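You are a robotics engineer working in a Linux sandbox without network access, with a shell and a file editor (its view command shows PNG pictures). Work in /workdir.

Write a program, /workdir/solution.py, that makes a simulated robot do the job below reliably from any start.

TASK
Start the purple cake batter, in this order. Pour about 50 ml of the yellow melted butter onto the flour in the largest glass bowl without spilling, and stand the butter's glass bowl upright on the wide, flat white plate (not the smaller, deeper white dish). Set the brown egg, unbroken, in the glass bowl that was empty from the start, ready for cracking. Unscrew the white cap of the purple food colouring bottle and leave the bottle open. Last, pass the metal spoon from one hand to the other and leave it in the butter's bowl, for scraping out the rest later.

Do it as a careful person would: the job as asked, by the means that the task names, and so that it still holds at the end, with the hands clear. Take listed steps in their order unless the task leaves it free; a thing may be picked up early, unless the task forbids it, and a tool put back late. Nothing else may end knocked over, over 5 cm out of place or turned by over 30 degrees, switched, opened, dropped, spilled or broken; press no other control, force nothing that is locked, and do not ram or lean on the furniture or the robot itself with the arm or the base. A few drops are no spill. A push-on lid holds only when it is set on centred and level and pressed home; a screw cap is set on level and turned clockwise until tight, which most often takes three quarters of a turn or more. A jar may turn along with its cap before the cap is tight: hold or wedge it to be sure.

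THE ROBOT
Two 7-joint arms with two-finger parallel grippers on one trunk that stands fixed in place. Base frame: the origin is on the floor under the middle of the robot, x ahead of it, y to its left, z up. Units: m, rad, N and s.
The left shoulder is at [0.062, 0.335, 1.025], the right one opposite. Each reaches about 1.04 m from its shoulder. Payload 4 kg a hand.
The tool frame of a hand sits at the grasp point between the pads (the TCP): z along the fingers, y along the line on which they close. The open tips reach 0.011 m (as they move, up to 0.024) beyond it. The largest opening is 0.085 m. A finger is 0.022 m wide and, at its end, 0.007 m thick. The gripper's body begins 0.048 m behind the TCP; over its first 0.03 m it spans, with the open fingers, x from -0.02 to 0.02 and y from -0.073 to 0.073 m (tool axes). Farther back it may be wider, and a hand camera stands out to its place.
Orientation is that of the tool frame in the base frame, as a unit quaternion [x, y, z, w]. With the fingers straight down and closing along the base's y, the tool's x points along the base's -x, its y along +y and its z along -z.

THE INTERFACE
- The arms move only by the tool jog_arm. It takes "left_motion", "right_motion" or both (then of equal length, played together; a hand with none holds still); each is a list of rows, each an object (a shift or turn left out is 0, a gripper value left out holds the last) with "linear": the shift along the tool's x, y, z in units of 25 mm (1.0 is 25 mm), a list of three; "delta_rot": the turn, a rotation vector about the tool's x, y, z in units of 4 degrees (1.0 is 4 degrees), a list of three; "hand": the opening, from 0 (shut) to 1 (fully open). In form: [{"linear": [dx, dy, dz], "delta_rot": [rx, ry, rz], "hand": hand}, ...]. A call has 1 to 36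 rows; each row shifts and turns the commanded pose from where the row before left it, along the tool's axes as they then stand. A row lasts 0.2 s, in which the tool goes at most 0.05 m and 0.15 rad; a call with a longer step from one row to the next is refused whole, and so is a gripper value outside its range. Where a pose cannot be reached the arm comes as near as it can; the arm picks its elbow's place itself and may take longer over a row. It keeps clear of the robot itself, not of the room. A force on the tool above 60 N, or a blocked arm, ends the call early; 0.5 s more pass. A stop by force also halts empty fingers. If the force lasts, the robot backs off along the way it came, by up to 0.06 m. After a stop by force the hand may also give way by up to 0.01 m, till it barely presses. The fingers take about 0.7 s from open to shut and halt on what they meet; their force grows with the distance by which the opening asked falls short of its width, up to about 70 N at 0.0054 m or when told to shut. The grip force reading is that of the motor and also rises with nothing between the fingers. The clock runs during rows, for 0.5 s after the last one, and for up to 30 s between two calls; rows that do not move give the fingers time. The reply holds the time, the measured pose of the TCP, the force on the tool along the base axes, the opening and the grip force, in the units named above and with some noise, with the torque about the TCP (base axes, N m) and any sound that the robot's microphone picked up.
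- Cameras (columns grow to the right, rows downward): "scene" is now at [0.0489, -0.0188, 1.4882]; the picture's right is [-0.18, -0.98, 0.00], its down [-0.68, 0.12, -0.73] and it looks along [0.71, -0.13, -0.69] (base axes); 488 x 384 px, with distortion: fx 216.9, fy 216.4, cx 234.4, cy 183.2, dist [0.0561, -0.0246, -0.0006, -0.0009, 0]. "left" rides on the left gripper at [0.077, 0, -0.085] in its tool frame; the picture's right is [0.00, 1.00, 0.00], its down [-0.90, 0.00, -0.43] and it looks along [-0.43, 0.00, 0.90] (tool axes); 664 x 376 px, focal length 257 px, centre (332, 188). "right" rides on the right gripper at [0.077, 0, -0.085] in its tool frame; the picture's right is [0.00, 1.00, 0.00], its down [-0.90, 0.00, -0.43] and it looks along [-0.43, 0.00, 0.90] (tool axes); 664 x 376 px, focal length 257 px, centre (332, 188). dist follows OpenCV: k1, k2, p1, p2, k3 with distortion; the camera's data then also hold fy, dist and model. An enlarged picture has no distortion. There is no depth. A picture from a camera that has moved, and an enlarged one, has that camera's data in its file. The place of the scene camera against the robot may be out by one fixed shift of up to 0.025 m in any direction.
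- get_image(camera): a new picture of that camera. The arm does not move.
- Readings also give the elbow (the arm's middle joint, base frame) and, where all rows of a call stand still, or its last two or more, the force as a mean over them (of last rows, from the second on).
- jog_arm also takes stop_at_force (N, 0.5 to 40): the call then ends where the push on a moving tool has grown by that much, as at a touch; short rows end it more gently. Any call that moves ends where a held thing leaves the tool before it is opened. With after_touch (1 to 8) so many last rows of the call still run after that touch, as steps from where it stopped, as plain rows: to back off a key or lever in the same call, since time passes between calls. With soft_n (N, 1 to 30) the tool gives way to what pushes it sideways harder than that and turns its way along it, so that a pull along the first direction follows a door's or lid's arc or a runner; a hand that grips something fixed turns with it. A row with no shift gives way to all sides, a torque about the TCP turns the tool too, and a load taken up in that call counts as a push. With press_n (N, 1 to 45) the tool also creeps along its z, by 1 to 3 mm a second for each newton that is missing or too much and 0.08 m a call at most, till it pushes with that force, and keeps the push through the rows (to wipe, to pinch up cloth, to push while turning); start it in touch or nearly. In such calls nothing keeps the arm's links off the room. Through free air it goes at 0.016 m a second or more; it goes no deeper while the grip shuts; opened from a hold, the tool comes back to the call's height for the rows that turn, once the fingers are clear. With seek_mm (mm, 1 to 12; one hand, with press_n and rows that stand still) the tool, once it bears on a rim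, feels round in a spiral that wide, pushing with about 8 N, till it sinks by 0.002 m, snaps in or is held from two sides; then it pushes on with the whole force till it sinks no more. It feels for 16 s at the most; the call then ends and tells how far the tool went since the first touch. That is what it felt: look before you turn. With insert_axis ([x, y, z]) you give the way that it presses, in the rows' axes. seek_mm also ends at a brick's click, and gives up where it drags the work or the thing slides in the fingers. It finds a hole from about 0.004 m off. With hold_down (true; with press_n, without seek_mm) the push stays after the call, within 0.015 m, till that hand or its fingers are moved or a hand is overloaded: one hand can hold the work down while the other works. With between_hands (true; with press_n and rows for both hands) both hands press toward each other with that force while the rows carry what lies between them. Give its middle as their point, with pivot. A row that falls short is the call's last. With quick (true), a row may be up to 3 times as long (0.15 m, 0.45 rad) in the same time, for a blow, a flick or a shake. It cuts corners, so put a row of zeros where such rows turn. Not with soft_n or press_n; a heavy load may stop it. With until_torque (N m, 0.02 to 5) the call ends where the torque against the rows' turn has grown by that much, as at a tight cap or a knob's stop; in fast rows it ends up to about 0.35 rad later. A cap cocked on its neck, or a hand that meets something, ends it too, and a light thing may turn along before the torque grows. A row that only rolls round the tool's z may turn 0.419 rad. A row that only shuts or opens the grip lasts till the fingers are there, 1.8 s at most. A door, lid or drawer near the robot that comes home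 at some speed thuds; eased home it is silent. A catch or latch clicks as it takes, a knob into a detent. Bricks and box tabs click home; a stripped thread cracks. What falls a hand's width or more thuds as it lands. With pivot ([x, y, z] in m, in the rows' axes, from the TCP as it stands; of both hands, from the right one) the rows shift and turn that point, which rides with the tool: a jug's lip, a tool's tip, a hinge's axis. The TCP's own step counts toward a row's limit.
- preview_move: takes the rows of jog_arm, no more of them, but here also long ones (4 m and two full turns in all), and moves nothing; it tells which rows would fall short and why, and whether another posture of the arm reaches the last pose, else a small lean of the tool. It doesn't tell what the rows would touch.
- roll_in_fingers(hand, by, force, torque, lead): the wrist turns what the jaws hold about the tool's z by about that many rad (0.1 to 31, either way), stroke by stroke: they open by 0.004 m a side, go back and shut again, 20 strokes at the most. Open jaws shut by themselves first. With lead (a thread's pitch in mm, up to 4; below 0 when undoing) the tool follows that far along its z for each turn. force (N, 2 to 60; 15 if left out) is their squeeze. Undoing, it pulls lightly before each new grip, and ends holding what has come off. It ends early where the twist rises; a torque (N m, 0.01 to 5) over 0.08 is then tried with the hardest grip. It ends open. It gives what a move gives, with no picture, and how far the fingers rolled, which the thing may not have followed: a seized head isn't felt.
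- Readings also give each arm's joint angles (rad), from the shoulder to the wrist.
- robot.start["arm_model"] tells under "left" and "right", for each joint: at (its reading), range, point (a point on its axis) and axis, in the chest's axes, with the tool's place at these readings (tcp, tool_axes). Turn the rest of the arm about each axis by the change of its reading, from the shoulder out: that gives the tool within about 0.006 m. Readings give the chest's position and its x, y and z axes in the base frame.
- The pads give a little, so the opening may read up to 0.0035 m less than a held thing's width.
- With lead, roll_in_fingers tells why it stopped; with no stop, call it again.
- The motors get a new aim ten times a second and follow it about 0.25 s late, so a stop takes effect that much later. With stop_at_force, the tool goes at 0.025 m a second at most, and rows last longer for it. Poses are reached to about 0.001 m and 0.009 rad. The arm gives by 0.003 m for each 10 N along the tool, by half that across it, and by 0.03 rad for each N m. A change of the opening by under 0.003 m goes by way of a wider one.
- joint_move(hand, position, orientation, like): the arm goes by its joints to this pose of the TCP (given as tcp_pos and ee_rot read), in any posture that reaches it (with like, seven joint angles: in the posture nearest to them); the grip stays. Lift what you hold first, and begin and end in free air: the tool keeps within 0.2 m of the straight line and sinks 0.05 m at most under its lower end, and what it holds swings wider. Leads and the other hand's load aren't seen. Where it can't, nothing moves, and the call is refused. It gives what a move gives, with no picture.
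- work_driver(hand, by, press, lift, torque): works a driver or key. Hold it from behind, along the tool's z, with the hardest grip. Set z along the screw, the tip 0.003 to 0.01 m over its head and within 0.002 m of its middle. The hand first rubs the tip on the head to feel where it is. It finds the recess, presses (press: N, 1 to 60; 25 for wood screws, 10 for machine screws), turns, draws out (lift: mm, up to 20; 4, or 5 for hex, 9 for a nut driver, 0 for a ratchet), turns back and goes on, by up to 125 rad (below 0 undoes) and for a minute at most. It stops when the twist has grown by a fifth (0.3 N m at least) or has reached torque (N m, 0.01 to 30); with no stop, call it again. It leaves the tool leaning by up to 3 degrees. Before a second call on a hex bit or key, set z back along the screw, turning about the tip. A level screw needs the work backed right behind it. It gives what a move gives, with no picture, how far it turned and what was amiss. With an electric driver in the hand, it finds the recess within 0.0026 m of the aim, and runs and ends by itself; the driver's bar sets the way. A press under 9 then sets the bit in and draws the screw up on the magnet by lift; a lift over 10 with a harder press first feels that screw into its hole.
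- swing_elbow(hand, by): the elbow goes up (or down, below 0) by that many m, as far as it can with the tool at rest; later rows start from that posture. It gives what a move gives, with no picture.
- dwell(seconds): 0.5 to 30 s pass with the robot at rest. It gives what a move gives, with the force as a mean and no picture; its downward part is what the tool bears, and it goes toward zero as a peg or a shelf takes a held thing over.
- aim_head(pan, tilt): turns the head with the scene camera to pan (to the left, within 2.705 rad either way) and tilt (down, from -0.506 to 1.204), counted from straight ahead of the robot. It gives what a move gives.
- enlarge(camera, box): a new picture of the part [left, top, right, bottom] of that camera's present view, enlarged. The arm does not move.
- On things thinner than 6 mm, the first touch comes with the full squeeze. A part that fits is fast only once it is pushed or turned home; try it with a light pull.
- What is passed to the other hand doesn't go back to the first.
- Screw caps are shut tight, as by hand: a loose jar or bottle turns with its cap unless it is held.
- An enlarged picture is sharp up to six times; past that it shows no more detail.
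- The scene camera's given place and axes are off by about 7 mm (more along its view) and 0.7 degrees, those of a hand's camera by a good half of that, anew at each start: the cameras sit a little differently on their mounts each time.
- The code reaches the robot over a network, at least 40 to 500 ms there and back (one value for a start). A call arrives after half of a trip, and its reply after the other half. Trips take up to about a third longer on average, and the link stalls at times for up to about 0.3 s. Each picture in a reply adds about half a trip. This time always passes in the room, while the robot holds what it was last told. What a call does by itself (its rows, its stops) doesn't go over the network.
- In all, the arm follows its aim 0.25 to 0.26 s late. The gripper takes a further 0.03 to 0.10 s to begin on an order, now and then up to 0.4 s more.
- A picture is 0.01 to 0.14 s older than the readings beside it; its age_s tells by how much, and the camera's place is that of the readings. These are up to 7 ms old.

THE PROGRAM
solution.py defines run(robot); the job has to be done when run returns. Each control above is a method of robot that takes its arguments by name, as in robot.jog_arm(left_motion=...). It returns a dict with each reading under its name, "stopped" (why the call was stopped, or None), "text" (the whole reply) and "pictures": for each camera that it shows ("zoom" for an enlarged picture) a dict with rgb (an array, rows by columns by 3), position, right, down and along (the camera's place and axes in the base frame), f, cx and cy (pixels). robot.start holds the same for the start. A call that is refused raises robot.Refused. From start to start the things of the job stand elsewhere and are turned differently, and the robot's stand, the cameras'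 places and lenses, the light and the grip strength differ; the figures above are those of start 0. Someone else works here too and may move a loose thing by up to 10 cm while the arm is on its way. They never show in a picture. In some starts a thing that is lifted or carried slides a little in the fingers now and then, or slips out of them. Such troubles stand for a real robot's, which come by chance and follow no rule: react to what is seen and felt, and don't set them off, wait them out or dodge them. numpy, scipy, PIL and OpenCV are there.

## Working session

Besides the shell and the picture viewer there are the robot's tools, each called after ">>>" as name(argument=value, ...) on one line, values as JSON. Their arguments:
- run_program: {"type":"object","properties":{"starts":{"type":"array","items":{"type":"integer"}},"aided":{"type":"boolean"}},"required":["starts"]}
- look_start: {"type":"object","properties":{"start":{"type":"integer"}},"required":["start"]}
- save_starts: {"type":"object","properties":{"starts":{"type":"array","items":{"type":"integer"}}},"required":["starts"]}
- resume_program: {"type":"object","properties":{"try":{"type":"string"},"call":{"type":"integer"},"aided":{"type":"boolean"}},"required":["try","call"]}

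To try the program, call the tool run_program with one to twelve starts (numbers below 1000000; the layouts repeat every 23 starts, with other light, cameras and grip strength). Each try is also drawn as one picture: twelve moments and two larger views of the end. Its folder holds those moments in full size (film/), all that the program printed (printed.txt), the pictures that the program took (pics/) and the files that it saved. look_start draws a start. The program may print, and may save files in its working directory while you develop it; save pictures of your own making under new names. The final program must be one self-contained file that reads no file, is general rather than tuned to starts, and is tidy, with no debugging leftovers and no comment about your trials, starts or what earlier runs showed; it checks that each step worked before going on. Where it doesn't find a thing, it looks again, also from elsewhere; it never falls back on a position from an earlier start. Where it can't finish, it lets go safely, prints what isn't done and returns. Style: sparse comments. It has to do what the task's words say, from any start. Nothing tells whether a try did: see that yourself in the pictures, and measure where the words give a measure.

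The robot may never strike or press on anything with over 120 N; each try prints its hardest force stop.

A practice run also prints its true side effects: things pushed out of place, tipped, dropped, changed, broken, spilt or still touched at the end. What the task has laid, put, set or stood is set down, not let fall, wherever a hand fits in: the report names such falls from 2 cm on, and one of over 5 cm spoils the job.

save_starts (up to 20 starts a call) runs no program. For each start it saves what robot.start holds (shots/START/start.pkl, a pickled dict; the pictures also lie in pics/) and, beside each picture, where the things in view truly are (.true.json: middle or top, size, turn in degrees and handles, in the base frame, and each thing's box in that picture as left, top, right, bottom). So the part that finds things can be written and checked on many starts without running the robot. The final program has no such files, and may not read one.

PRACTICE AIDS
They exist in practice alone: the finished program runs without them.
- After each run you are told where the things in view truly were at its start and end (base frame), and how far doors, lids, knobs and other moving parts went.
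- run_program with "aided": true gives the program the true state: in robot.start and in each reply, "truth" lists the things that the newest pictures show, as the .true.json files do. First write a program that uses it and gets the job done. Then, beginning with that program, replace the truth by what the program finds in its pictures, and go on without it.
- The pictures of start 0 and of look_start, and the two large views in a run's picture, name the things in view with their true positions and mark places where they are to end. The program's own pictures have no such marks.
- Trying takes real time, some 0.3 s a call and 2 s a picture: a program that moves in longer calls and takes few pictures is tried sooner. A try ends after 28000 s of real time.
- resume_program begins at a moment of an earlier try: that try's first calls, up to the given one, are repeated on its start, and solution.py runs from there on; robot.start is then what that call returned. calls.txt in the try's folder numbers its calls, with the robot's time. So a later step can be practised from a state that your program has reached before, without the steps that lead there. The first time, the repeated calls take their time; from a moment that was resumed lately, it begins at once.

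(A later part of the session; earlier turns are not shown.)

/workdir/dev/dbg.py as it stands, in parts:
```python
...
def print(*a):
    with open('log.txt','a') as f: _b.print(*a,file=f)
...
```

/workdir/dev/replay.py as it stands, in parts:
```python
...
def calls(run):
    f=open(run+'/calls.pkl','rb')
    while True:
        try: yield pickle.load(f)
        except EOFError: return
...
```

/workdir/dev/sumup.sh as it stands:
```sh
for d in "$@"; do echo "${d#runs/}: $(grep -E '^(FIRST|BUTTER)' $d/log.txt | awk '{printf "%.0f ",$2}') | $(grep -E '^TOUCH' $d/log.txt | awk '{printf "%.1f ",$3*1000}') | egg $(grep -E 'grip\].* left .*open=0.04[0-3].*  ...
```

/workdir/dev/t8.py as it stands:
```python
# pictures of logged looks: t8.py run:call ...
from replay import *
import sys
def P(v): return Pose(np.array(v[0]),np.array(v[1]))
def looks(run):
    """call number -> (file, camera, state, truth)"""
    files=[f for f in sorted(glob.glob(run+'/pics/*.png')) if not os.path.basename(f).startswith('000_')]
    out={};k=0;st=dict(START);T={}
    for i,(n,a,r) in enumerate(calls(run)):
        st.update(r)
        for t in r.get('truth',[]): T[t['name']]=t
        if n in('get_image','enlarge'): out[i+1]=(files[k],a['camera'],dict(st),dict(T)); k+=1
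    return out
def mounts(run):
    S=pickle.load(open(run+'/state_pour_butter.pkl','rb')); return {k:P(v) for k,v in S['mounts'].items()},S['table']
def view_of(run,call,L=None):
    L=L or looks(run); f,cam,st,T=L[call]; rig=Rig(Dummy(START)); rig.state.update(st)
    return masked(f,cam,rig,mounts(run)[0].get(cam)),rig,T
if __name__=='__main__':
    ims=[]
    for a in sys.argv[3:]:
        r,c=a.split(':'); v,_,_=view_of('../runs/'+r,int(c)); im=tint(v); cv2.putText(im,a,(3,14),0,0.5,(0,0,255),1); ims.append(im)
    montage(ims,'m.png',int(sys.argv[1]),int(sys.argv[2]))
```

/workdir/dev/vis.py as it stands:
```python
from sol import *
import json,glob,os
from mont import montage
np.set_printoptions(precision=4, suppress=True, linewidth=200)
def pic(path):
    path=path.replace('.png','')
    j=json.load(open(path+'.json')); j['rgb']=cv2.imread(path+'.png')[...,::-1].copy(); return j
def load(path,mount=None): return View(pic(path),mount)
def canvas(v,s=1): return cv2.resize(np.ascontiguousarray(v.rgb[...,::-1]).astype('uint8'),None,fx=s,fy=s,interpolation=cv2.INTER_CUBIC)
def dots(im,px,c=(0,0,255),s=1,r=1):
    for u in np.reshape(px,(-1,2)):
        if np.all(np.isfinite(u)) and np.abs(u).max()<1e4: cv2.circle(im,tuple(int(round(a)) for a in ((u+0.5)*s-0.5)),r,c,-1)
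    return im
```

>>> run_program(starts=[2319,2320,2317,15,13,2302,2307,2308,2316,2321,2322,2309], aided=true)

```text
start 2319: the program ran to its end; ended at 343 s after 179 calls; force stops 0; side effects: none; picture: runs/023_start2319/film.png
truly, at the start (base frame, m): glass butter bowl middle [0.845, -0.31, 0.878], turned -173.0 degrees; large glass mixing bowl middle [0.67, -0.013, 0.895], turned 87.0 degrees; side plate middle [0.497, -0.334, 0.86], turned -12.0 degrees; egg middle [0.456, 0.417, 0.878], turned 79.0 degrees; spare glass bowl middle [0.652, 0.366, 0.88], turned 76.0 degrees; food colouring bottle middle [0.713, -0.341, 0.898], turned 59.0 degrees; spoon middle [0.464, 0.072, 0.859], turned -128.0 degrees; bottle cap middle [0.713, -0.341, 0.941], turned 59.0 degrees
truly, at the end (base frame, m): glass butter bowl middle [0.499, -0.334, 0.885], turned -171.0 degrees; large glass mixing bowl middle [0.67, -0.013, 0.895], turned 87.0 degrees; side plate middle [0.497, -0.334, 0.86], turned -12.0 degrees; egg middle [0.671, 0.391, 0.877], turned 118.0 degrees; spare glass bowl middle [0.652, 0.366, 0.88], turned 76.0 degrees; food colouring bottle middle [0.714, -0.341, 0.898], turned 57.0 degrees; spoon middle [0.473, -0.377, 0.907], turned 61.0 degrees
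truly, parts that move: kitchen scale tare button slides from 0 (shut) to 2 (open) mm: -0 at the start, -0 to -0 on the way, -0 at the end; fast button slides from 0 (shut) to 3 (open) mm: -0 at the start, -0 to -0 on the way, -0 at the end; slow button slides from 0 (shut) to 3 (open) mm: -0 at the start, -0 to -0 on the way, -0 at the end; kitchen timer dial turns from 0 (shut) to 355 (open) degrees: 0 at the start, 0 to 0 on the way, 0 at the end

start 2320: the program ran to its end; ended at 358 s after 174 calls; force stops 0; side effects: none; picture: runs/023_start2320/film.png
truly, at the start (base frame, m): glass butter bowl middle [0.781, -0.302, 0.878], turned -75.0 degrees; large glass mixing bowl middle [0.723, -0.031, 0.895], turned 12.0 degrees; side plate middle [0.542, -0.301, 0.86], turned 179.0 degrees; egg middle [0.458, 0.317, 0.878], turned 17.0 degrees; spare glass bowl middle [0.672, 0.359, 0.88], turned 1.0 degrees; food colouring bottle middle [0.539, 0.053, 0.898], turned -166.0 degrees; spoon middle [0.401, -0.073, 0.859], turned -55.0 degrees; bottle cap middle [0.539, 0.053, 0.941], turned -166.0 degrees
truly, at the end (base frame, m): glass butter bowl middle [0.544, -0.305, 0.885], turned -92.0 degrees; large glass mixing bowl middle [0.723, -0.031, 0.895], turned 12.0 degrees; side plate middle [0.542, -0.301, 0.86], turned 179.0 degrees; egg middle [0.643, 0.349, 0.878], turned 4.0 degrees; spare glass bowl middle [0.672, 0.359, 0.88], turned 1.0 degrees; food colouring bottle middle [0.538, 0.053, 0.898], turned -167.0 degrees; spoon middle [0.506, -0.338, 0.907], turned 47.0 degrees
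truly, parts that move: kitchen scale tare button slides from 0 (shut) to 2 (open) mm: -0 at the start, -0 to -0 on the way, -0 at the end; fast button slides from 0 (shut) to 3 (open) mm: -0 at the start, -0 to -0 on the way, -0 at the end; slow button slides from 0 (shut) to 3 (open) mm: -0 at the start, -0 to -0 on the way, -0 at the end; kitchen timer dial turns from 0 (shut) to 355 (open) degrees: 0 at the start, 0 to 0 on the way, 0 at the end

start 2317: the program ran to its end; ended at 370 s after 202 calls; force stops 0; side effects: none; picture: runs/023_start2317/film.png
truly, at the start (base frame, m): glass butter bowl middle [0.801, -0.311, 0.878], turned -107.0 degrees; large glass mixing bowl middle [0.87, 0.006, 0.895], turned -158.0 degrees; side plate middle [0.528, -0.201, 0.86], turned 75.0 degrees; egg middle [0.451, 0.343, 0.878], turned -156.0 degrees; spare glass bowl middle [0.715, 0.43, 0.88], turned -71.0 degrees; food colouring bottle middle [0.694, -0.046, 0.898], turned 84.0 degrees; spoon middle [0.457, 0.073, 0.859], turned 124.0 degrees; bottle cap middle [0.694, -0.046, 0.941], turned 84.0 degrees
truly, at the end (base frame, m): glass butter bowl middle [0.529, -0.202, 0.885], turned -103.0 degrees; large glass mixing bowl middle [0.87, 0.006, 0.895], turned -158.0 degrees; side plate middle [0.528, -0.201, 0.86], turned 75.0 degrees; egg middle [0.729, 0.457, 0.877], turned 174.0 degrees; spare glass bowl middle [0.715, 0.43, 0.88], turned -71.0 degrees; food colouring bottle middle [0.695, -0.046, 0.898], turned 95.0 degrees; spoon middle [0.505, -0.246, 0.907], turned 63.0 degrees
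truly, parts that move: kitchen scale tare button slides from 0 (shut) to 2 (open) mm: -0 at the start, -0 to -0 on the way, -0 at the end; fast button slides from 0 (shut) to 3 (open) mm: -0 at the start, -0 to -0 on the way, -0 at the end; slow button slides from 0 (shut) to 3 (open) mm: -0 at the start, -0 to -0 on the way, -0 at the end; kitchen timer dial turns from 0 (shut) to 355 (open) degrees: 0 at the start, 0 to 0 on the way, 0 at the end

start 15: the program ran to its end; ended at 416 s after 174 calls; force stops 0; side effects: none; picture: runs/023_start15/film.png
truly, at the start (base frame, m): glass butter bowl middle [0.799, -0.203, 0.878], turned -76.0 degrees; large glass mixing bowl middle [0.85, 0.001, 0.895], turned -90.0 degrees; side plate middle [0.525, -0.419, 0.86], turned -34.0 degrees; egg middle [0.632, -0.006, 0.878], turned -79.0 degrees; spare glass bowl middle [0.695, 0.186, 0.88], turned 0.0 degrees; food colouring bottle middle [0.576, 0.114, 0.898], turned -113.0 degrees; spoon middle [0.541, -0.055, 0.859], turned -96.0 degrees; bottle cap middle [0.576, 0.114, 0.941], turned -113.0 degrees
truly, at the end (base frame, m): glass butter bowl middle [0.525, -0.421, 0.885], turned -115.0 degrees; large glass mixing bowl middle [0.85, 0.001, 0.895], turned -90.0 degrees; side plate middle [0.525, -0.419, 0.86], turned -34.0 degrees; egg middle [0.699, 0.155, 0.878], turned -103.0 degrees; spare glass bowl middle [0.695, 0.185, 0.88], turned 0.0 degrees; food colouring bottle middle [0.578, 0.114, 0.898], turned -113.0 degrees; spoon middle [0.496, -0.463, 0.908], turned 62.0 degrees
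truly, parts that move: kitchen scale tare button slides from 0 (shut) to 2 (open) mm: -0 at the start, -0 to -0 on the way, -0 at the end; kitchen timer dial turns from 0 (shut) to 355 (open) degrees: 0 at the start, 0 to 0 on the way, 0 at the end

start 13: the program ran to its end; ended at 310 s after 174 calls; force stops 0; side effects: none; picture: runs/023_start13/film.png
truly, at the start (base frame, m): glass butter bowl middle [0.793, -0.258, 0.878], turned -97.0 degrees; large glass mixing bowl middle [0.826, -0.041, 0.895], turned -7.0 degrees; side plate middle [0.52, -0.369, 0.86], turned -171.0 degrees; egg middle [0.43, 0.336, 0.878], turned 32.0 degrees; spare glass bowl middle [0.67, 0.386, 0.88], turned 76.0 degrees; food colouring bottle middle [0.601, 0.035, 0.898], turned 58.0 degrees; spoon middle [0.44, 0.001, 0.859], turned 159.0 degrees; bottle cap middle [0.601, 0.035, 0.941], turned 58.0 degrees
truly, at the end (base frame, m): glass butter bowl middle [0.521, -0.37, 0.885], turned -99.0 degrees; large glass mixing bowl middle [0.826, -0.041, 0.895], turned -7.0 degrees; side plate middle [0.52, -0.369, 0.86], turned -171.0 degrees; egg middle [0.699, 0.377, 0.877], turned 62.0 degrees; spare glass bowl middle [0.671, 0.386, 0.88], turned 76.0 degrees; food colouring bottle middle [0.603, 0.036, 0.898], turned 56.0 degrees; spoon middle [0.497, -0.413, 0.907], turned 62.0 degrees
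truly, parts that move: kitchen scale tare button slides from 0 (shut) to 2 (open) mm: -0 at the start, -0 to -0 on the way, -0 at the end; kitchen timer dial turns from 0 (shut) to 355 (open) degrees: 0 at the start, 0 to 0 on the way, 0 at the end; fast button slides from 0 (shut) to 3 (open) mm: -0 at the start, -0 to -0 on the way, -0 at the end; slow button slides from 0 (shut) to 3 (open) mm: -0 at the start, -0 to -0 on the way, -0 at the end

start 2302: the program ran to its end; ended at 317 s after 173 calls; force stops 0; side effects: none; picture: runs/023_start2302/film.png
truly, at the start (base frame, m): glass butter bowl middle [0.771, -0.227, 0.878], turned -49.0 degrees; large glass mixing bowl middle [0.83, -0.027, 0.895], turned -1.0 degrees; side plate middle [0.497, -0.279, 0.86], turned 5.0 degrees; egg middle [0.452, 0.02, 0.878], turned -113.0 degrees; spare glass bowl middle [0.665, 0.305, 0.88], turned 38.0 degrees; food colouring bottle middle [0.62, -0.079, 0.898], turned 10.0 degrees; spoon middle [0.475, 0.197, 0.859], turned -132.0 degrees; bottle cap middle [0.62, -0.079, 0.941], turned 10.0 degrees
truly, at the end (base frame, m): glass butter bowl middle [0.501, -0.279, 0.885], turned -53.0 degrees; large glass mixing bowl middle [0.83, -0.027, 0.895], turned -1.0 degrees; side plate middle [0.497, -0.279, 0.86], turned 5.0 degrees; egg middle [0.663, 0.318, 0.881], turned -118.0 degrees; spare glass bowl middle [0.665, 0.305, 0.88], turned 38.0 degrees; food colouring bottle middle [0.623, -0.08, 0.898], turned 11.0 degrees; spoon middle [0.475, -0.322, 0.907], turned 63.0 degrees
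truly, parts that move: kitchen scale tare button slides from 0 (shut) to 2 (open) mm: -0 at the start, -0 to -0 on the way, -0 at the end; slow button slides from 0 (shut) to 3 (open) mm: -0 at the start, -0 to -0 on the way, -0 at the end; kitchen timer dial turns from 0 (shut) to 355 (open) degrees: 0 at the start, 0 to 0 on the way, 0 at the end

start 2307: the program ran to its end; ended at 325 s after 173 calls; force stops 0; side effects: none; picture: runs/023_start2307/film.png
truly, at the start (base frame, m): glass butter bowl middle [0.799, -0.241, 0.878], turned -169.0 degrees; large glass mixing bowl middle [0.833, -0.024, 0.895], turned 4.0 degrees; side plate middle [0.551, -0.433, 0.86], turned -1.0 degrees; egg middle [0.504, 0.195, 0.878], turned -80.0 degrees; spare glass bowl middle [0.677, 0.365, 0.88], turned -97.0 degrees; food colouring bottle middle [0.642, 0.073, 0.898], turned 105.0 degrees; spoon middle [0.523, -0.016, 0.859], turned -45.0 degrees; bottle cap middle [0.642, 0.073, 0.941], turned 105.0 degrees
truly, at the end (base frame, m): glass butter bowl middle [0.551, -0.437, 0.885], turned 171.0 degrees; large glass mixing bowl middle [0.833, -0.024, 0.895], turned 4.0 degrees; side plate middle [0.551, -0.433, 0.86], turned -1.0 degrees; egg middle [0.654, 0.386, 0.878], turned -87.0 degrees; spare glass bowl middle [0.677, 0.365, 0.88], turned -97.0 degrees; food colouring bottle middle [0.642, 0.075, 0.898], turned 108.0 degrees; spoon middle [0.506, -0.46, 0.908], turned 34.0 degrees
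truly, parts that move: kitchen scale tare button slides from 0 (shut) to 2 (open) mm: -0 at the start, -0 to -0 on the way, -0 at the end; kitchen timer dial turns from 0 (shut) to 355 (open) degrees: 0 at the start, 0 to 0 on the way, 0 at the end; fast button slides from 0 (shut) to 3 (open) mm: -0 at the start, -0 to -0 on the way, -0 at the end

start 2308: the program ran to its end; ended at 338 s after 171 calls; force stops 0; side effects: none; picture: runs/023_start2308/film.png
truly, at the start (base frame, m): glass butter bowl middle [0.684, -0.199, 0.878], turned 108.0 degrees; large glass mixing bowl middle [0.744, 0.021, 0.895], turned 78.0 degrees; side plate middle [0.416, -0.362, 0.86], turned 155.0 degrees; egg middle [0.405, 0.467, 0.878], turned 16.0 degrees; spare glass bowl middle [0.604, 0.32, 0.88], turned -68.0 degrees; food colouring bottle middle [0.39, -0.03, 0.898], turned 23.0 degrees; spoon middle [0.408, 0.133, 0.859], turned 87.0 degrees; bottle cap middle [0.39, -0.03, 0.941], turned 23.0 degrees
truly, at the end (base frame, m): glass butter bowl middle [0.413, -0.361, 0.885], turned 149.0 degrees; large glass mixing bowl middle [0.744, 0.021, 0.895], turned 78.0 degrees; side plate middle [0.416, -0.362, 0.86], turned 155.0 degrees; egg middle [0.575, 0.309, 0.878], turned 1.0 degrees; spare glass bowl middle [0.604, 0.32, 0.88], turned -68.0 degrees; food colouring bottle middle [0.39, -0.031, 0.898], turned 22.0 degrees; spoon middle [0.389, -0.405, 0.907], turned 64.0 degrees; kitchen scale tare button middle [0.619, 0.655, 0.869], slid to -0.0 (shut 0.0, open 0.002); fast button middle [0.731, -0.646, 0.9], slid to -0.0 (shut 0.0, open 0.003); kitchen scale middle [0.705, 0.71, 0.859], turned -90.0 degrees; slow button middle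 [0.757, -0.645, 0.9], slid to -0.0 (shut 0.0, open 0.003)
truly, parts that move: kitchen scale tare button slides from 0 (shut) to 2 (open) mm: -0 at the start, -0 to -0 on the way, -0 at the end; fast button slides from 0 (shut) to 3 (open) mm: -0 at the start, -0 to -0 on the way, -0 at the end; slow button slides from 0 (shut) to 3 (open) mm: -0 at the start, -0 to -0 on the way, -0 at the end; kitchen timer dial turns from 0 (shut) to 355 (open) degrees: 0 at the start, 0 to 0 on the way, 0 at the end

start 2316: the program ran to its end; ended at 317 s after 173 calls; force stops 0; side effects: none; picture: runs/023_start2316/film.png
truly, at the start (base frame, m): glass butter bowl middle [0.787, -0.237, 0.878], turned -16.0 degrees; large glass mixing bowl middle [0.822, 0.028, 0.895], turned 84.0 degrees; side plate middle [0.52, -0.291, 0.86], turned 130.0 degrees; egg middle [0.368, 0.087, 0.878], turned 174.0 degrees; spare glass bowl middle [0.682, 0.385, 0.88], turned -38.0 degrees; food colouring bottle middle [0.593, -0.081, 0.898], turned -108.0 degrees; spoon middle [0.452, 0.242, 0.859], turned 13.0 degrees; bottle cap middle [0.593, -0.081, 0.941], turned -108.0 degrees
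truly, at the end (base frame, m): glass butter bowl middle [0.519, -0.294, 0.885], turned -34.0 degrees; large glass mixing bowl middle [0.822, 0.028, 0.895], turned 84.0 degrees; side plate middle [0.52, -0.291, 0.86], turned 130.0 degrees; egg middle [0.708, 0.402, 0.878], turned 150.0 degrees; spare glass bowl middle [0.682, 0.385, 0.88], turned -39.0 degrees; food colouring bottle middle [0.593, -0.08, 0.898], turned -108.0 degrees; spoon middle [0.494, -0.337, 0.907], turned 62.0 degrees
truly, parts that move: kitchen scale tare button slides from 0 (shut) to 2 (open) mm: -0 at the start, -0 to -0 on the way, -0 at the end; fast button slides from 0 (shut) to 3 (open) mm: -0 at the start, -0 to -0 on the way, -0 at the end; slow button slides from 0 (shut) to 3 (open) mm: -0 at the start, -0 to -0 on the way, -0 at the end; kitchen timer dial turns from 0 (shut) to 355 (open) degrees: 0 at the start, 0 to 0 on the way, 0 at the end

start 2321: the program ran to its end; ended at 382 s after 174 calls; force stops 0; side effects: none; picture: runs/023_start2321/film.png
truly, at the start (base frame, m): glass butter bowl middle [0.703, -0.231, 0.878], turned 127.0 degrees; large glass mixing bowl middle [0.75, 0.001, 0.895], turned -90.0 degrees; side plate middle [0.442, -0.434, 0.86], turned -12.0 degrees; egg middle [0.381, 0.366, 0.878], turned 115.0 degrees; spare glass bowl middle [0.642, 0.326, 0.88], turned -92.0 degrees; food colouring bottle middle [0.448, -0.1, 0.898], turned 158.0 degrees; spoon middle [0.331, 0.069, 0.859], turned -97.0 degrees; bottle cap middle [0.448, -0.1, 0.941], turned 158.0 degrees
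truly, at the end (base frame, m): glass butter bowl middle [0.444, -0.433, 0.885], turned 163.0 degrees; large glass mixing bowl middle [0.75, 0.001, 0.895], turned -90.0 degrees; side plate middle [0.442, -0.434, 0.86], turned -12.0 degrees; egg middle [0.629, 0.353, 0.877], turned 115.0 degrees; spare glass bowl middle [0.642, 0.326, 0.88], turned -92.0 degrees; food colouring bottle middle [0.45, -0.101, 0.898], turned 157.0 degrees; spoon middle [0.41, -0.468, 0.907], turned 47.0 degrees; kitchen scale middle [0.705, 0.66, 0.859], turned -90.0 degrees
truly, parts that move: kitchen scale tare button slides from 0 (shut) to 2 (open) mm: -0 at the start, -0 to -0 on the way, -0 at the end; fast button slides from 0 (shut) to 3 (open) mm: -0 at the start, -0 to -0 on the way, -0 at the end; slow button slides from 0 (shut) to 3 (open) mm: -0 at the start, -0 to -0 on the way, -0 at the end; kitchen timer dial turns from 0 (shut) to 355 (open) degrees: 0 at the start, 0 to 0 on the way, 0 at the end

start 2322: the program ran to its end; ended at 358 s after 173 calls; force stops 0; side effects: none; picture: runs/023_start2322/film.png
truly, at the start (base frame, m): glass butter bowl middle [0.742, -0.392, 0.878], turned 121.0 degrees; large glass mixing bowl middle [0.738, -0.071, 0.895], turned -6.0 degrees; side plate middle [0.48, -0.462, 0.86], turned 90.0 degrees; egg middle [0.384, 0.227, 0.878], turned -132.0 degrees; spare glass bowl middle [0.664, 0.179, 0.88], turned 76.0 degrees; food colouring bottle middle [0.433, -0.08, 0.898], turned -84.0 degrees; spoon middle [0.52, 0.069, 0.859], turned -100.0 degrees; bottle cap middle [0.433, -0.08, 0.941], turned -84.0 degrees
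truly, at the end (base frame, m): glass butter bowl middle [0.48, -0.467, 0.885], turned 117.0 degrees; large glass mixing bowl middle [0.738, -0.071, 0.895], turned -6.0 degrees; side plate middle [0.48, -0.462, 0.86], turned 90.0 degrees; egg middle [0.671, 0.209, 0.878], turned -150.0 degrees; spare glass bowl middle [0.664, 0.179, 0.88], turned 76.0 degrees; food colouring bottle middle [0.434, -0.081, 0.898], turned -85.0 degrees; spoon middle [0.445, -0.502, 0.907], turned 47.0 degrees
truly, parts that move: kitchen scale tare button slides from 0 (shut) to 2 (open) mm: -0 at the start, -0 to -0 on the way, -0 at the end; fast button slides from 0 (shut) to 3 (open) mm: -0 at the start, -0 to -0 on the way, -0 at the end; slow button slides from 0 (shut) to 3 (open) mm: -0 at the start, -0 to -0 on the way, -0 at the end; kitchen timer dial turns from 0 (shut) to 355 (open) degrees: 0 at the start, 0 to 0 on the way, 0 at the end

start 2309: the program ran to its end; ended at 328 s after 176 calls; force stops 0; side effects: none; picture: runs/023_start2309/film.png
truly, at the start (base frame, m): glass butter bowl middle [0.716, -0.361, 0.878], turned 179.0 degrees; large glass mixing bowl middle [0.807, -0.094, 0.895], turned 1.0 degrees; side plate middle [0.437, -0.265, 0.86], turned 93.0 degrees; egg middle [0.574, -0.021, 0.878], turned -68.0 degrees; spare glass bowl middle [0.679, 0.194, 0.88], turned -16.0 degrees; food colouring bottle middle [0.648, 0.029, 0.898], turned -162.0 degrees; spoon middle [0.426, -0.053, 0.859], turned -152.0 degrees; bottle cap middle [0.648, 0.029, 0.941], turned -162.0 degrees
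truly, at the end (base frame, m): glass butter bowl middle [0.439, -0.266, 0.885], turned -161.0 degrees; large glass mixing bowl middle [0.807, -0.094, 0.895], turned 1.0 degrees; side plate middle [0.437, -0.265, 0.86], turned 93.0 degrees; egg middle [0.654, 0.211, 0.877], turned -93.0 degrees; spare glass bowl middle [0.679, 0.194, 0.88], turned -16.0 degrees; food colouring bottle middle [0.648, 0.029, 0.898], turned -164.0 degrees; spoon middle [0.413, -0.309, 0.907], turned 62.0 degrees
truly, parts that move: kitchen scale tare button slides from 0 (shut) to 2 (open) mm: -0 at the start, -0 to -0 on the way, -0 at the end; fast button slides from 0 (shut) to 3 (open) mm: -0 at the start, -0 to -0 on the way, -0 at the end; slow button slides from 0 (shut) to 3 (open) mm: -0 at the start, -0 to -0 on the way, -0 at the end; kitchen timer dial turns from 0 (shut) to 355 (open) degrees: 0 at the start, 0 to 0 on the way, 0 at the end
```

```bash
cd /workdir; bash dev/sumup.sh runs/023_*; grep -h -E "^(FIRST|LEANS)" runs/023_*/log.txt | paste - - | cut -c1-120; cd dev; cat t12.py | head -40; python3 t12.py ../runs/023_*
```

```text
023_start13: 75 79 27  | -1.3 0.5 -0.4 -2.2  | egg 11.1 | All done.; | unseen: butter/scene  | big:  
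023_start15: 81 81 35  | -1.7 0.8 -0.5 -4.3  | egg 10.1 | All done.; | unseen: butter/scene  | big:  
023_start2302: 81 77 31  | 0.6 0.3 -0.5 -4.1  | egg 15.5 | All done.; | unseen: butter/scene  | big:  
023_start2307: 79 75 32  | -2.1 -0.3 -0.5 -5.3  | egg 17.4 | All done.; | unseen: butter/scene  | big:  
023_start2308: 76 72 31  | 0.9 0.2 -0.5 -2.0  | egg 24.9 | All done.; | unseen: plate/right  | big:  
023_start2309: 81 81 31  | -0.6 0.3 -0.4 -1.8  | egg 19.1 | All done.; | unseen:  | big:  
023_start2316: 80 70 29  | -0.1 0.2 -0.5 -1.4  | egg 10.8 | All done.; | unseen: empty/scene butter/scene  | big:  
023_start2317: 81 80 27  | 0.5 0.6 2.6 -1.7  | egg 13.5 | Trying to open the bottle: the bottle slipped out;All done.; | unseen: butter/scene  | big: spoon@0.06:0.0547  
023_start2319: 79 81 29  | 1.7 0.3 -0.4 -2.8  | egg 7.4 17.4 | All done.; | unseen: butter/scene  | big:  
023_start2320: 80 78 25  | -1.5 1.8 -0.3 -4.9  | egg 11.9 | All done.; | unseen: butter/scene  | big:  
023_start2321: 79 73 29  | 0.5 0.4 -0.6 -2.6  | egg 14.8 | All done.; | unseen: plate/right  | big:  
023_start2322: 80 80 31  | -2.2 0.6 -0.4 -2.5  | egg 7.6 16.7 | All done.; | unseen:  | big:  
LEANS [0.84 0.88 0.98 1.53]	FIRST 75.49359859443985 26.766560295108754
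LEANS [1.34 0.95 1.01 1.77]	FIRST 80.79693935527496 27.100855195056326
LEANS [0.8  0.92 0.98 1.69]	FIRST 80.79693935527496 27.299662772512747
LEANS [0.8  0.96 0.98 1.7 ]	FIRST 79.01453987163289 20.58226391580283
LEANS [0.91 0.78 0.59 1.45]	FIRST 76.36837056710164 33.70926539445512
LEANS [1.   0.73 0.74 1.44]	FIRST 80.79693935527496 26.893016210003257
LEANS [0.84 1.01 1.   1.72]	FIRST 79.90390592149183 20.7426800684509
LEANS [4.06 1.23 0.93 1.89]	FIRST 80.79693935527496 33.85496356166919
LEANS [0.3  0.44 0.58 1.45]	FIRST 79.01453987163289 34.26517695320137
LEANS [0.44 0.44 0.58 1.41]	FIRST 79.90390592149183 26.99490297031337
LEANS [0.78 0.79 0.58 1.44]	FIRST 79.01453987163289 33.85760900034269
LEANS [0.44 0.44 0.58 1.44]	FIRST 79.90390592149183 21.07189957498951
from t8 import *
import re
def gauge(view,bowl,free):
    rim = bowl.apply(RIMS["butter"][1] * Z)
    def surface(x, wider=0.0): return rim + x * [1, 1, -1], np.interp(x[2], DEPTHS, RADII) + wider
    def contrast(x):
        inner, outer = (view.project(circle(*surface(x, wider))) for wider in (-0.0012, 0.0012))
        return np.mean(np.clip(view.read(view.red, outer) - view.read(view.red, inner), 0, 0.08) * view.shows(outer))
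    x = max(np.outer(np.arange(0.02, DEPTHS[-1], 0.0003), Z), key=contrast)
    scale = view.pixel_size(surface(x)[0])
    for reach in (0.004, 0.002):
        outline = view.project(circle(*surface(x)))
        pixels = edge_points(view, -view.red, 0.025, outline, reach / scale, max(0.0004 / scale, 1))
        if len(pixels) < 30: return None
        fit = least_squares(lambda v: np.append(circle_misses(view, pixels, *surface(v)),(0 if free else 30)*v[:2]), x, loss="cauchy" , f_scale=reach / 8)
        x = fit.x
    return butter_under(x[2])

for run in sys.argv[1:]:
    L=looks(run); M,table=mounts(run); step=''; out=[]
    for l in open(run+'/log.txt'):
        if l.startswith('==='): step=l.split()[1]
        if l.startswith('BUTTER'): out.append('held %.0f'%float(l.split()[1]))
        m=re.search(r'pic(\d+) note (butter|spoon) (\w+) True',l)
        if m and (step=='stand_bowl' and m.group(2)=='butter' or step=='pass_spoon' and m.group(2)=='spoon' and m.group(3)=='scene' and 0):
            v,rig,T=view_of(run,int(m.group(1)),L)
            if rig.opening('right')<0.01: continue
            r=find_bowl(v,'butter',lambda p:table+PLATE_FLOOR,at_height(T[N['butter']]['centre'],table))
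            if r: out.append('%s %s/%s'%(m.group(3)[0],*['%.0f'%(gauge(v,r[1],f) or 0) for f in (True,False)]))
    c=max(k for k in L if L[k][1]=='scene'); v,rig,T=view_of(run,c,L)
    r=find_bowl(v,'butter',lambda p:table+PLATE_FLOOR,at_height(T[N['butter']]['centre'],table))
    if r: out.append('end %s/%s'%tuple('%.0f'%(gauge(v,r[1],f) or 0) for f in (True,False)))
    print(run[8:],' | '.join(out))
023_start13 held 79 | held 27 | r 26/26 | end 31/30
023_start15 held 81 | held 35 | r 31/30 | end 37/33
023_start2302 held 77 | held 31 | r 31/31 | end 38/36
023_start2307 held 75 | held 32 | r 28/28 | end 33/33
023_start2308 held 72 | held 31 | r 31/30 | end 33/33
023_start2309 held 81 | held 31 | r 30/30 | end 36/33
023_start2316 held 70 | held 29 | r 31/31 | end 34/33
023_start2317 held 80 | held 27 | r 31/31 | end 36/35
023_start2319 held 81 | held 29 | r 31/31 | end 36/35
023_start2320 held 78 | held 25 | r 29/29 | end 33/32
023_start2321 held 73 | held 29 | r 31/31 | end 37/35
023_start2322 held 80 | held 31 | r 29/29 | end 32/31
```

```bash
cd /workdir; grep -n "=== pour_butter" -A110 runs/023_start2317/log.txt | cut -c1-250 | grep -v "note" | head -90
```

```text
19:=== pour_butter t=54.7 call 25 05:09:16
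20-LEANS [4.06 1.23 0.93 1.89]
21-[26 grip] t=68.8 right p=[0.3976, -0.6793, 1.1483] q=[-1.129, 0.302, -0.365, 1.215, 0.0, 1.454, 0.489] F=[0.3, 0.4, 0.4] T=[0.0, -0.02, 0.02] open=0.0355 gf=0.0 stop=None
23-PLAN right 72 4 1.08 1
25-TAKE butter 0.12 True 0.0006 0.001
27-TAKE butter 0.06 True 0.0003 0.0
28-[33 jog] t=81.1 right p=[0.8041, -0.371, 0.9082] q=[-0.393, 0.892, -0.445, 1.171, 0.049, 0.625, 0.117] F=[0.0, -0.4, 0.1] T=[0.02, 0.0, -0.01] open=0.0355 gf=0.0 stop=None
30-[35 grip] t=83.2 right p=[0.8038, -0.3703, 0.9094] q=[-0.398, 0.892, -0.452, 1.175, 0.045, 0.621, 0.122] F=[-0.5, 2.0, 2.1] T=[0.16, -0.11, 0.01] open=0.006 gf=61.0 stop=None
31-FIRST 80.79693935527496 33.85496356166919
34-BUTTER 79.90390592149183
36-PLAN right 21 15 0.61 3
40-PLAN right 18 5 0.71 3
42-BUTTER 26.844311572864278
43-Poured about 54 ml of butter.
44-=== stand_bowl t=117.4 call 55 05:20:01
46-PLAN right 11 7 0.07 1
49-PUT butter 0.0007643883081992148 0.0017182456946505439
50-[60 jog] t=125.8 right p=[0.5366, -0.2599, 0.9278] q=[-0.681, 0.44, -0.791, 2.094, -0.075, 0.237, 0.251] F=[-0.8, 0.7, -1.9] T=[-0.11, -0.01, -0.02] open=0.0053 gf=60.2 stop=None
51-[61 jog] t=128.2 right p=[0.5374, -0.2598, 0.9174] q=[-0.66, 0.461, -0.77, 2.107, -0.066, 0.202, 0.253] F=[0.4, -0.1, -1.6] T=[-0.1, -0.01, 0.0] open=0.0053 gf=60.2 stop=stopped in row 8 (right hand): the force on the tool changed by as much as wa
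52-TOUCH True 0.00047453456238144565 stopped in row 8 (right hand): the force on the tool changed by as much as was asked; the commanded pose now lies on the row's line, as far along as the tool got
54-[63 grip] t=130.7 right p=[0.5372, -0.2601, 0.9163] q=[-0.658, 0.464, -0.766, 2.108, -0.066, 0.199, 0.253] F=[-0.6, 0.3, -0.1] T=[0.02, 0.04, 0.02] open=0.0348 gf=0.0 stop=None
56-PLAN right 1 1 0.05 3
58-=== set_egg t=137.2 call 67 05:20:42
59-[68 grip] t=138.7 left p=[0.4006, 0.6807, 1.151] q=[-0.789, 0.281, 0.127, 1.215, -0.159, 1.468, 0.611] F=[-0.1, 0.6, -0.1] T=[0.03, -0.03, 0.0] open=0.0752 gf=0.0 stop=None
61-PLAN left 27 4 0.0 1
63-TAKE egg 0.12 True 0.0007 0.002
65-TAKE egg 0.06 True 0.0004 0.001
66-[75 jog] t=149.4 left p=[0.4524, 0.3416, 0.8847] q=[-0.18, 0.335, -0.182, 2.073, 0.106, 0.588, -0.086] F=[-0.4, 0.2, 0.6] T=[0.0, 0.01, -0.02] open=0.0752 gf=0.0 stop=None
68-[77 grip] t=151.8 left p=[0.4524, 0.3416, 0.8849] q=[-0.18, 0.333, -0.182, 2.075, 0.106, 0.586, -0.087] F=[-1.0, 0.0, 3.1] T=[0.03, 0.01, 0.0] open=0.0411 gf=13.5 stop=None
70-PLAN left 22 4 0.06 3
72-PUT egg 0.0024758786040649404 4.450121257622751e-16
73-[83 jog] t=164.0 left p=[0.7161, 0.4278, 0.9018] q=[-0.227, 0.86, -0.154, 1.019, 0.108, 1.117, 0.08] F=[0.0, -0.2, -0.5] T=[0.0, -0.02, 0.04] open=0.0411 gf=13.0 stop=None
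74-[84 jog] t=166.6 left p=[0.7154, 0.4281, 0.8895] q=[-0.227, 0.871, -0.152, 1.038, 0.11, 1.087, 0.08] F=[0.1, 0.4, 0.2] T=[0.0, 0.05, 0.02] open=0.0411 gf=13.5 stop=stopped in row 10 (left hand): the force on the tool changed by as much as was aske
75-TOUCH True 0.0005999999999999339 stopped in row 10 (left hand): the force on the tool changed by as much as was asked; the commanded pose now lies on the row's line, as far along as the tool got
77-[86 grip] t=168.3 left p=[0.7154, 0.4281, 0.8895] q=[-0.227, 0.871, -0.152, 1.038, 0.11, 1.087, 0.08] F=[-0.2, 0.2, -0.2] T=[0.03, 0.03, 0.0] open=0.0538 gf=0.0 stop=None
78-[88 grip] t=171.6 left p=[0.7043, 0.4278, 0.9684] q=[-0.229, 0.785, -0.155, 0.951, 0.098, 1.26, 0.089] F=[0.5, 0.1, -0.1] T=[0.02, 0.0, -0.01] open=0.0856 gf=0.0 stop=None
81-PLAN left 1 1 0.07 3
82-=== open_bottle t=176.8 call 91 05:21:53
84-[93 grip] t=178.2 left p=[0.3993, 0.6805, 1.1509] q=[-0.881, 0.288, -0.002, 1.204, -0.119, 1.475, 0.581] F=[-0.9, 0.0, 0.5] T=[-0.01, 0.01, -0.01] open=0.0699 gf=0.1 stop=None
86-PLAN left 24 7 0.37 1
88-TAKE bottle 0.1 True 0.0015 0.0
90-TAKE bottle 0.06 True 0.0002 0.0
91-[101 jog] t=191.3 left p=[0.692, -0.0391, 0.9026] q=[-0.241, 1.22, -0.735, 1.499, -1.515, 0.602, 2.691] F=[0.4, 0.9, -0.7] T=[0.06, 0.02, 0.01] open=0.0699 gf=0.1 stop=None
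93-[103 grip] t=193.1 left p=[0.692, -0.0388, 0.9027] q=[-0.241, 1.218, -0.735, 1.501, -1.517, 0.602, 2.693] F=[-0.1, 0.1, -0.3] T=[0.02, 0.03, -0.01] open=0.0324 gf=61.8 stop=None
94-[105 jog] t=195.5 left p=[0.6928, -0.0388, 0.9081] q=[-0.241, 1.208, -0.735, 1.501, -1.513, 0.602, 2.679] F=[-0.5, 0.1, 0.3] T=[-0.03, 0.0, 0.03] open=0.0323 gf=61.5 stop=stopped in row 2 (left hand): the force on the tool changed by as much as wa
95-Trying to open the bottle: the bottle slipped out
96-=== recover t=195.5 call 105 05:22:19
97-[106 grip] t=196.8 left p=[0.6928, -0.0388, 0.9081] q=[-0.241, 1.21, -0.735, 1.501, -1.513, 0.602, 2.679] F=[-0.4, 0.5, 0.6] T=[0.01, -0.01, 0.0] open=0.0572 gf=0.2 stop=None
98-[108 grip] t=199.9 right p=[0.4005, -0.68, 1.1472] q=[-1.415, 0.393, -0.867, 1.203, 0.223, 1.464, 0.325] F=[0.3, -0.4, -0.2] T=[0.0, 0.01, 0.03] open=0.0602 gf=0.1 stop=None
99-=== open_bottle t=199.9 call 108 05:22:24
100-PLAN left 1 1 0.5 3
103-[114 grip] t=208.8 left p=[0.4003, 0.6799, 1.1505] q=[-0.908, 0.283, -0.052, 1.213, -0.094, 1.459, 0.56] F=[-0.8, -0.2, 0.3] T=[0.02, 0.02, -0.01] open=0.0705 gf=0.0 stop=None
105-PLAN left 24 5 0.83 1
107-TAKE bottle 0.1 True 0.0015 0.0
109-TAKE bottle 0.06 True 0.0006 0.0
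110-[122 jog] t=222.0 left p=[0.693, -0.0372, 0.9037] q=[-0.248, 1.223, -0.744, 1.497, -1.504, 0.6, 2.686] F=[-0.9, -0.5, 0.3] T=[-0.02, -0.03, 0.01] open=0.0705 gf=0.0 stop=None
112-[124 grip] t=224.4 left p=[0.6929, -0.0372, 0.9037] q=[-0.248, 1.223, -0.744, 1.497, -1.506, 0.599, 2.688] F=[0.3, -0.1, 0.4] T=[-0.02, -0.04, 0.0] open=0.0323 gf=60.2 stop=None
113-PLAN left 15 4 0.74 1
114-[127 jog] t=228.5 left p=[0.6303, -0.0662, 0.9093] q=[-0.183, 1.194, -0.667, 1.454, -1.234, 0.785, 2.464] F=[0.2, 0.3, 0.9] T=[0.01, 0.0, 0.0] open=0.0323 gf=58.8 stop=stopped in row 2 (left hand): the force on the tool changed by as much as was 
115-[128 grip] t=229.6 right p=[0.4005, -0.68, 1.1473] q=[-1.415, 0.393, -0.867, 1.203, 0.223, 1.463, 0.325] F=[-0.3, -0.2, 0.7] T=[0.03, -0.03, 0.0] open=0.044 gf=0.2 stop=None
116-PLAN right 12 12 -2.92 1
117-[130 jog] t=237.2 right p=[0.6314, -0.0768, 0.9621] q=[0.436, 0.84, 0.063, 0.841, -0.051, 1.464, -2.531] F=[-0.3, -0.4, 0.3] T=[-0.01, 0.0, 0.01] open=0.044 gf=0.1 stop=None
118-[131 grip] t=238.5 right p=[0.6311, -0.076, 0.9639] q=[0.436, 0.836, 0.063, 0.841, -0.052, 1.466, -2.529] F=[-2.4, 1.1, 2.4] T=[0.02, 0.01, -0.01] open=0.0234 gf=61.4 stop=None
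119-[133 grip] t=243.9 right p=[0.6325, -0.0778, 0.9636] q=[0.307, 0.857, -0.293, 0.834, 0.225, 1.473, -0.92] F=[0.2, 0.2, -0.1] T=[0.01, -0.02, -0.01] open=0.044 gf=0.1 stop=None
120-[135 grip] t=249.4 right p=[0.6311, -0.0764, 0.9638] q=[0.438, 0.834, 0.056, 0.845, -0.04, 1.463, -2.536] F=[-2.5, 1.0, 1.4] T=[0.06, 0.03, 0.01] open=0.0236 gf=61.7 stop=None
121-[137 jog] t=255.1 right p=[0.6322, -0.0761, 0.9679] q=[0.309, 0.852, -0.295, 0.829, 0.225, 1.478, -0.927] F=[0.2, 1.0, -1.2] T=[0.01, -0.04, 0.01] open=0.0236 gf=61.7 stop=stopped in row 5 (right hand): the force on the tool changed by as much as
122-[138 grip] t=256.2 right p=[0.6322, -0.0761, 0.968] q=[0.309, 0.86, -0.297, 0.812, 0.222, 1.496, -0.923] F=[-0.8, -1.3, -0.2] T=[0.02, 0.0, 0.0] open=0.0444 gf=0.0 stop=None
123-[140 grip] t=261.2 right p=[0.631, -0.0768, 0.9655] q=[0.45, 0.831, 0.089, 0.846, -0.063, 1.464, -2.525] F=[-0.3, -0.5, -0.2] T=[0.0, 0.0, 0.01] open=0.0234 gf=61.7 stop=None
124-[142 jog] t=267.2 right p=[0.6318, -0.0772, 0.9782] q=[0.319, 0.85, -0.269, 0.796, 0.202, 1.513, -0.909] F=[-0.1, 0.3, 0.1] T=[0.02, 0.0, -0.02] open=0.0234 gf=62.0 stop=None
125-=== lay_cap t=268.6 call 143 05:24:25
126-PLAN right 264 34 4.82 3
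127-PUT cap 0.0016695265274265939 0.004472991421864373
128-[145 jog] t=274.2 right p=[0.7086, -0.1474, 0.8875] q=[0.197, 1.058, -0.269, 0.653, 0.236, 1.454, -0.75] F=[0.6, 0.4, -0.4] T=[-0.01, 0.02, -0.05] open=0.0234 gf=61.4 stop=None
129-[146 jog] t=276.5 right p=[0.7079, -0.1475, 0.8771] q=[0.195, 1.061, -0.267, 0.679, 0.234, 1.424, -0.754] F=[0.8, -1.0, 0.8] T=[0.01, -0.03, 0.02] open=0.0234 gf=62.1 stop=stopped in row 8 (right hand): the force on the tool changed by as much as
```

```bash
cd /workdir/dev; python3 - <<'E'
from replay import *
for run,rs in (('023_start2317',[range(103,108),range(124,129),range(148,156)]),('019_start17',[range(105,108),range(125,130)]),('023_start2309',[range(100,110)]),('023_start2319',[range(100,112)])):
    L=list(calls('../runs/'+run)); print(run)
    for r in rs:
        for i in r:
            n,a,s=L[i-1]
            h='left' if 'left_motion' in a else 'right'
            if n!='jog_arm': print(i,n); continue
            T=[t['centre'] for t in s.get('truth',[]) if 'colouring' in t['name']]
            print(i,h,len(a[h+'_motion']),{k:v for k,v in a.items() if 'motion' not in k},s['time_s'],s[h+'_tcp_pos'],s[h+'_contact_force'],s[h+'_torque'],s[h+'_opening'],s[h+'_grip_force'],(s['stopped'] or '')[:60],T)
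E
```

```text
023_start2317
103 left 1 {} 193.1 [0.692, -0.0388, 0.9027] [-0.1, 0.1, -0.3] [0.02, 0.03, -0.01] 0.0324 61.8  [[0.695, -0.046, 0.898]]
104 left 1 {} 194.0 [0.692, -0.0385, 0.908] [-0.7, 0.0, 0.1] [-0.01, 0.0, 0.01] 0.033 0.0  [[0.695, -0.045, 0.899]]
105 left 2 {'stop_at_force': 6} 195.5 [0.6928, -0.0388, 0.9081] [-0.5, 0.1, 0.3] [-0.03, 0.0, 0.03] 0.0323 61.5 stopped in row 2 (left hand): the force on the tool changed  [[0.695, -0.045, 0.898]]
106 left 1 {} 196.8 [0.6928, -0.0388, 0.9081] [-0.4, 0.5, 0.6] [0.01, -0.01, 0.0] 0.0572 0.2  [[0.696, -0.046, 0.898]]
107 left 6 {} 198.8 [0.6686, 0.026, 0.922] [0.8, 0.6, 0.4] [-0.02, 0.0, -0.02] 0.0572 0.1  [[0.696, -0.046, 0.898]]
124 left 1 {} 224.4 [0.6929, -0.0372, 0.9037] [0.3, -0.1, 0.4] [-0.02, -0.04, 0.0] 0.0323 60.2  [[0.696, -0.046, 0.898]]
125 left 1 {} 225.3 [0.6928, -0.0374, 0.9086] [0.0, 0.4, -1.4] [-0.03, -0.04, 0.05] 0.0323 60.2  [[0.696, -0.046, 0.903]]
126 left 5 {} 227.1 [0.6306, -0.0663, 0.9093] [1.2, 0.2, 3.2] [-0.05, 0.0, 0.01] 0.0323 58.1  [[0.631, -0.075, 0.898]]
127 left 2 {'stop_at_force': 6} 228.5 [0.6303, -0.0662, 0.9093] [0.2, 0.3, 0.9] [0.01, 0.0, 0.0] 0.0323 58.8 stopped in row 2 (left hand): the force on the tool changed  [[0.631, -0.074, 0.898]]
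128 right 1 {} 229.6 [0.4005, -0.68, 1.1473] [-0.3, -0.2, 0.7] [0.03, -0.03, 0.0] 0.044 0.2  [[0.631, -0.075, 0.898]]
148 right 6 {} 279.5 [0.7088, -0.1475, 0.9567] [0.4, -0.1, 0.0] [0.0, 0.01, 0.0] 0.0452 0.0  [[0.631, -0.076, 0.901]]
149 right 18 {} 284.1 [0.3985, -0.6794, 1.1509] [0.3, -0.4, -0.6] [-0.01, -0.02, 0.02] 0.0452 0.1  [[0.631, -0.076, 0.901]]
150 left 1 {} 285.0 [0.6304, -0.068, 0.9169] [-0.5, -0.2, -0.6] [0.01, 0.01, 0.02] 0.0316 56.7  [[0.631, -0.077, 0.906]]
151 left 5 {} 286.7 [0.6922, -0.0369, 0.9118] [-0.1, 0.1, -0.6] [0.01, 0.0, 0.05] 0.0316 56.6  [[0.695, -0.045, 0.901]]
152 left 1 {'stop_at_force': 6} 287.6 [0.6919, -0.0372, 0.912] [-0.7, 1.1, -0.3] [-0.02, 0.0, 0.01] 0.0316 56.2  [[0.695, -0.045, 0.901]]
153 left 1 {} 288.9 [0.6919, -0.0372, 0.9121] [0.3, -0.3, 0.3] [0.02, -0.04, -0.01] 0.0708 0.0  [[0.695, -0.046, 0.898]]
154 left 6 {} 291.0 [0.6648, 0.0365, 0.9279] [0.0, 0.3, 0.1] [-0.01, -0.01, 0.0] 0.0708 0.1  [[0.695, -0.046, 0.898]]
155 left 24 {} 296.6 [0.3993, 0.6807, 1.1478] [0.6, 0.1, 0.6] [0.05, -0.01, -0.03] 0.0708 0.1  [[0.695, -0.046, 0.898]]
019_start17
105 left 1 {} 187.1 [0.6929, -0.0388, 0.9034] [-0.8, -0.2, 1.1] [0.02, 0.0, -0.01] 0.0324 53.3  [[0.695, -0.046, 0.898]]
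106 left 1 {} 187.9 [0.6917, -0.0377, 0.9088] [-0.5, 0.1, 0.0] [-0.03, -0.02, 0.0] 0.0329 0.1  [[0.694, -0.044, 0.899]]
107 left 1 {} 189.1 [0.6927, -0.038, 0.9091] [0.4, -0.2, 0.0] [0.01, 0.05, -0.02] 0.0581 0.1  [[0.694, -0.045, 0.898]]
125 left 1 {} 214.4 [0.6914, -0.0345, 0.904] [-0.3, -0.5, 0.7] [0.02, 0.01, 0.0] 0.0327 54.8  [[0.695, -0.044, 0.898]]
126 left 1 {} 215.2 [0.6913, -0.0354, 0.9082] [-0.3, 0.0, -0.3] [-0.02, -0.01, 0.02] 0.0327 54.8  [[0.695, -0.045, 0.902]]
127 left 25 {} 222.2 [0.6408, -0.0926, 0.9092] [0.3, 0.2, -1.5] [-0.05, 0.03, 0.04] 0.0327 54.8  [[0.644, -0.102, 0.903]]
128 left 3 {} 223.4 [0.6367, -0.0914, 0.9055] [0.1, 0.2, -0.7] [-0.01, 0.02, 0.01] 0.0327 54.6  [[0.64, -0.101, 0.899]]
129 right 1 {} 224.4 [0.3992, -0.6806, 1.1482] [-0.7, 0.0, -0.2] [-0.01, 0.01, 0.02] 0.04 0.0  [[0.64, -0.101, 0.9]]
023_start2309
100 right 1 {} 183.8 [0.6142, -0.0293, 0.9161] [-0.5, 0.0, 0.7] [0.01, -0.03, -0.02] 0.0702 0.0  [[0.648, 0.029, 0.898]]
101 right 13 {'stop_at_force': 4} 187.0 [0.6433, 0.0204, 0.8999] [0.6, 0.5, 0.3] [-0.01, -0.01, -0.02] 0.0702 0.1  [[0.648, 0.029, 0.898]]
102 get_image
103 right 1 {} 188.7 [0.6435, 0.0202, 0.8998] [-0.6, 0.5, 0.0] [-0.02, -0.02, -0.02] 0.0319 66.3  [[0.649, 0.029, 0.898]]
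104 right 1 {} 189.4 [0.6435, 0.0203, 0.9047] [0.7, 0.0, 0.2] [-0.01, -0.01, 0.03] 0.0319 67.0  [[0.648, 0.029, 0.903]]
105 right 3 {} 190.9 [0.6161, 0.0344, 0.905] [1.2, -0.6, -0.1] [0.01, 0.01, -0.02] 0.0319 66.5  [[0.621, 0.043, 0.903]]
106 right 2 {'stop_at_force': 6} 191.9 [0.6158, 0.0345, 0.9] [0.3, -0.4, -0.7] [0.0, -0.01, -0.01] 0.0319 66.8  [[0.621, 0.043, 0.898]]
107 left 1 {} 193.1 [0.4001, 0.6796, 1.1512] [-0.8, 0.1, -0.2] [0.0, -0.02, 0.03] 0.0443 0.0  [[0.621, 0.043, 0.898]]
108 left 19 {} 198.9 [0.6203, 0.0439, 0.9879] [-0.3, 0.0, 1.0] [-0.02, 0.0, -0.02] 0.0443 0.0  [[0.621, 0.043, 0.898]]
109 left 7 {'stop_at_force': 4} 201.6 [0.6216, 0.0425, 0.9573] [-0.5, -0.4, 0.6] [-0.03, 0.02, 0.04] 0.0443 0.1  [[0.621, 0.043, 0.898]]
023_start2319
100 get_image
101 left 4 {} 189.1 [0.6685, -0.2892, 0.9151] [0.1, 0.6, -0.3] [0.01, -0.02, 0.0] 0.0701 0.0  [[0.713, -0.341, 0.898]]
102 get_image
103 left 1 {} 190.3 [0.6698, -0.2878, 0.9153] [0.9, 0.0, -1.1] [0.0, 0.0, -0.02] 0.0701 0.0  [[0.713, -0.341, 0.898]]
104 left 12 {'stop_at_force': 4} 193.3 [0.7064, -0.3328, 0.9032] [-0.2, 1.0, 0.2] [-0.02, 0.01, -0.04] 0.0701 0.1  [[0.713, -0.341, 0.898]]
105 get_image
106 left 1 {} 195.7 [0.7067, -0.3324, 0.9027] [-0.1, -0.2, -0.4] [0.0, -0.04, 0.02] 0.032 62.5  [[0.714, -0.341, 0.898]]
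107 left 1 {} 196.6 [0.7064, -0.3324, 0.9077] [0.5, -0.2, -1.0] [0.01, 0.03, 0.02] 0.032 61.8  [[0.714, -0.341, 0.903]]
108 left 3 {} 198.7 [0.6793, -0.3205, 0.9072] [-0.3, 0.2, -0.3] [0.05, 0.0, 0.0] 0.032 62.2  [[0.687, -0.329, 0.903]]
109 left 2 {'stop_at_force': 6} 199.8 [0.6796, -0.3206, 0.9028] [0.6, -0.2, -0.4] [-0.04, 0.01, -0.01] 0.032 62.3  [[0.687, -0.329, 0.898]]
110 right 1 {} 200.9 [0.399, -0.6797, 1.1486] [-1.1, 0.2, 0.3] [0.0, 0.0, 0.0] 0.044 0.1  [[0.687, -0.329, 0.898]]
111 right 14 {} 205.0 [0.686, -0.3292, 0.988] [1.0, 1.5, -0.2] [-0.03, 0.02, 0.02] 0.044 0.0  [[0.687, -0.329, 0.898]]
```

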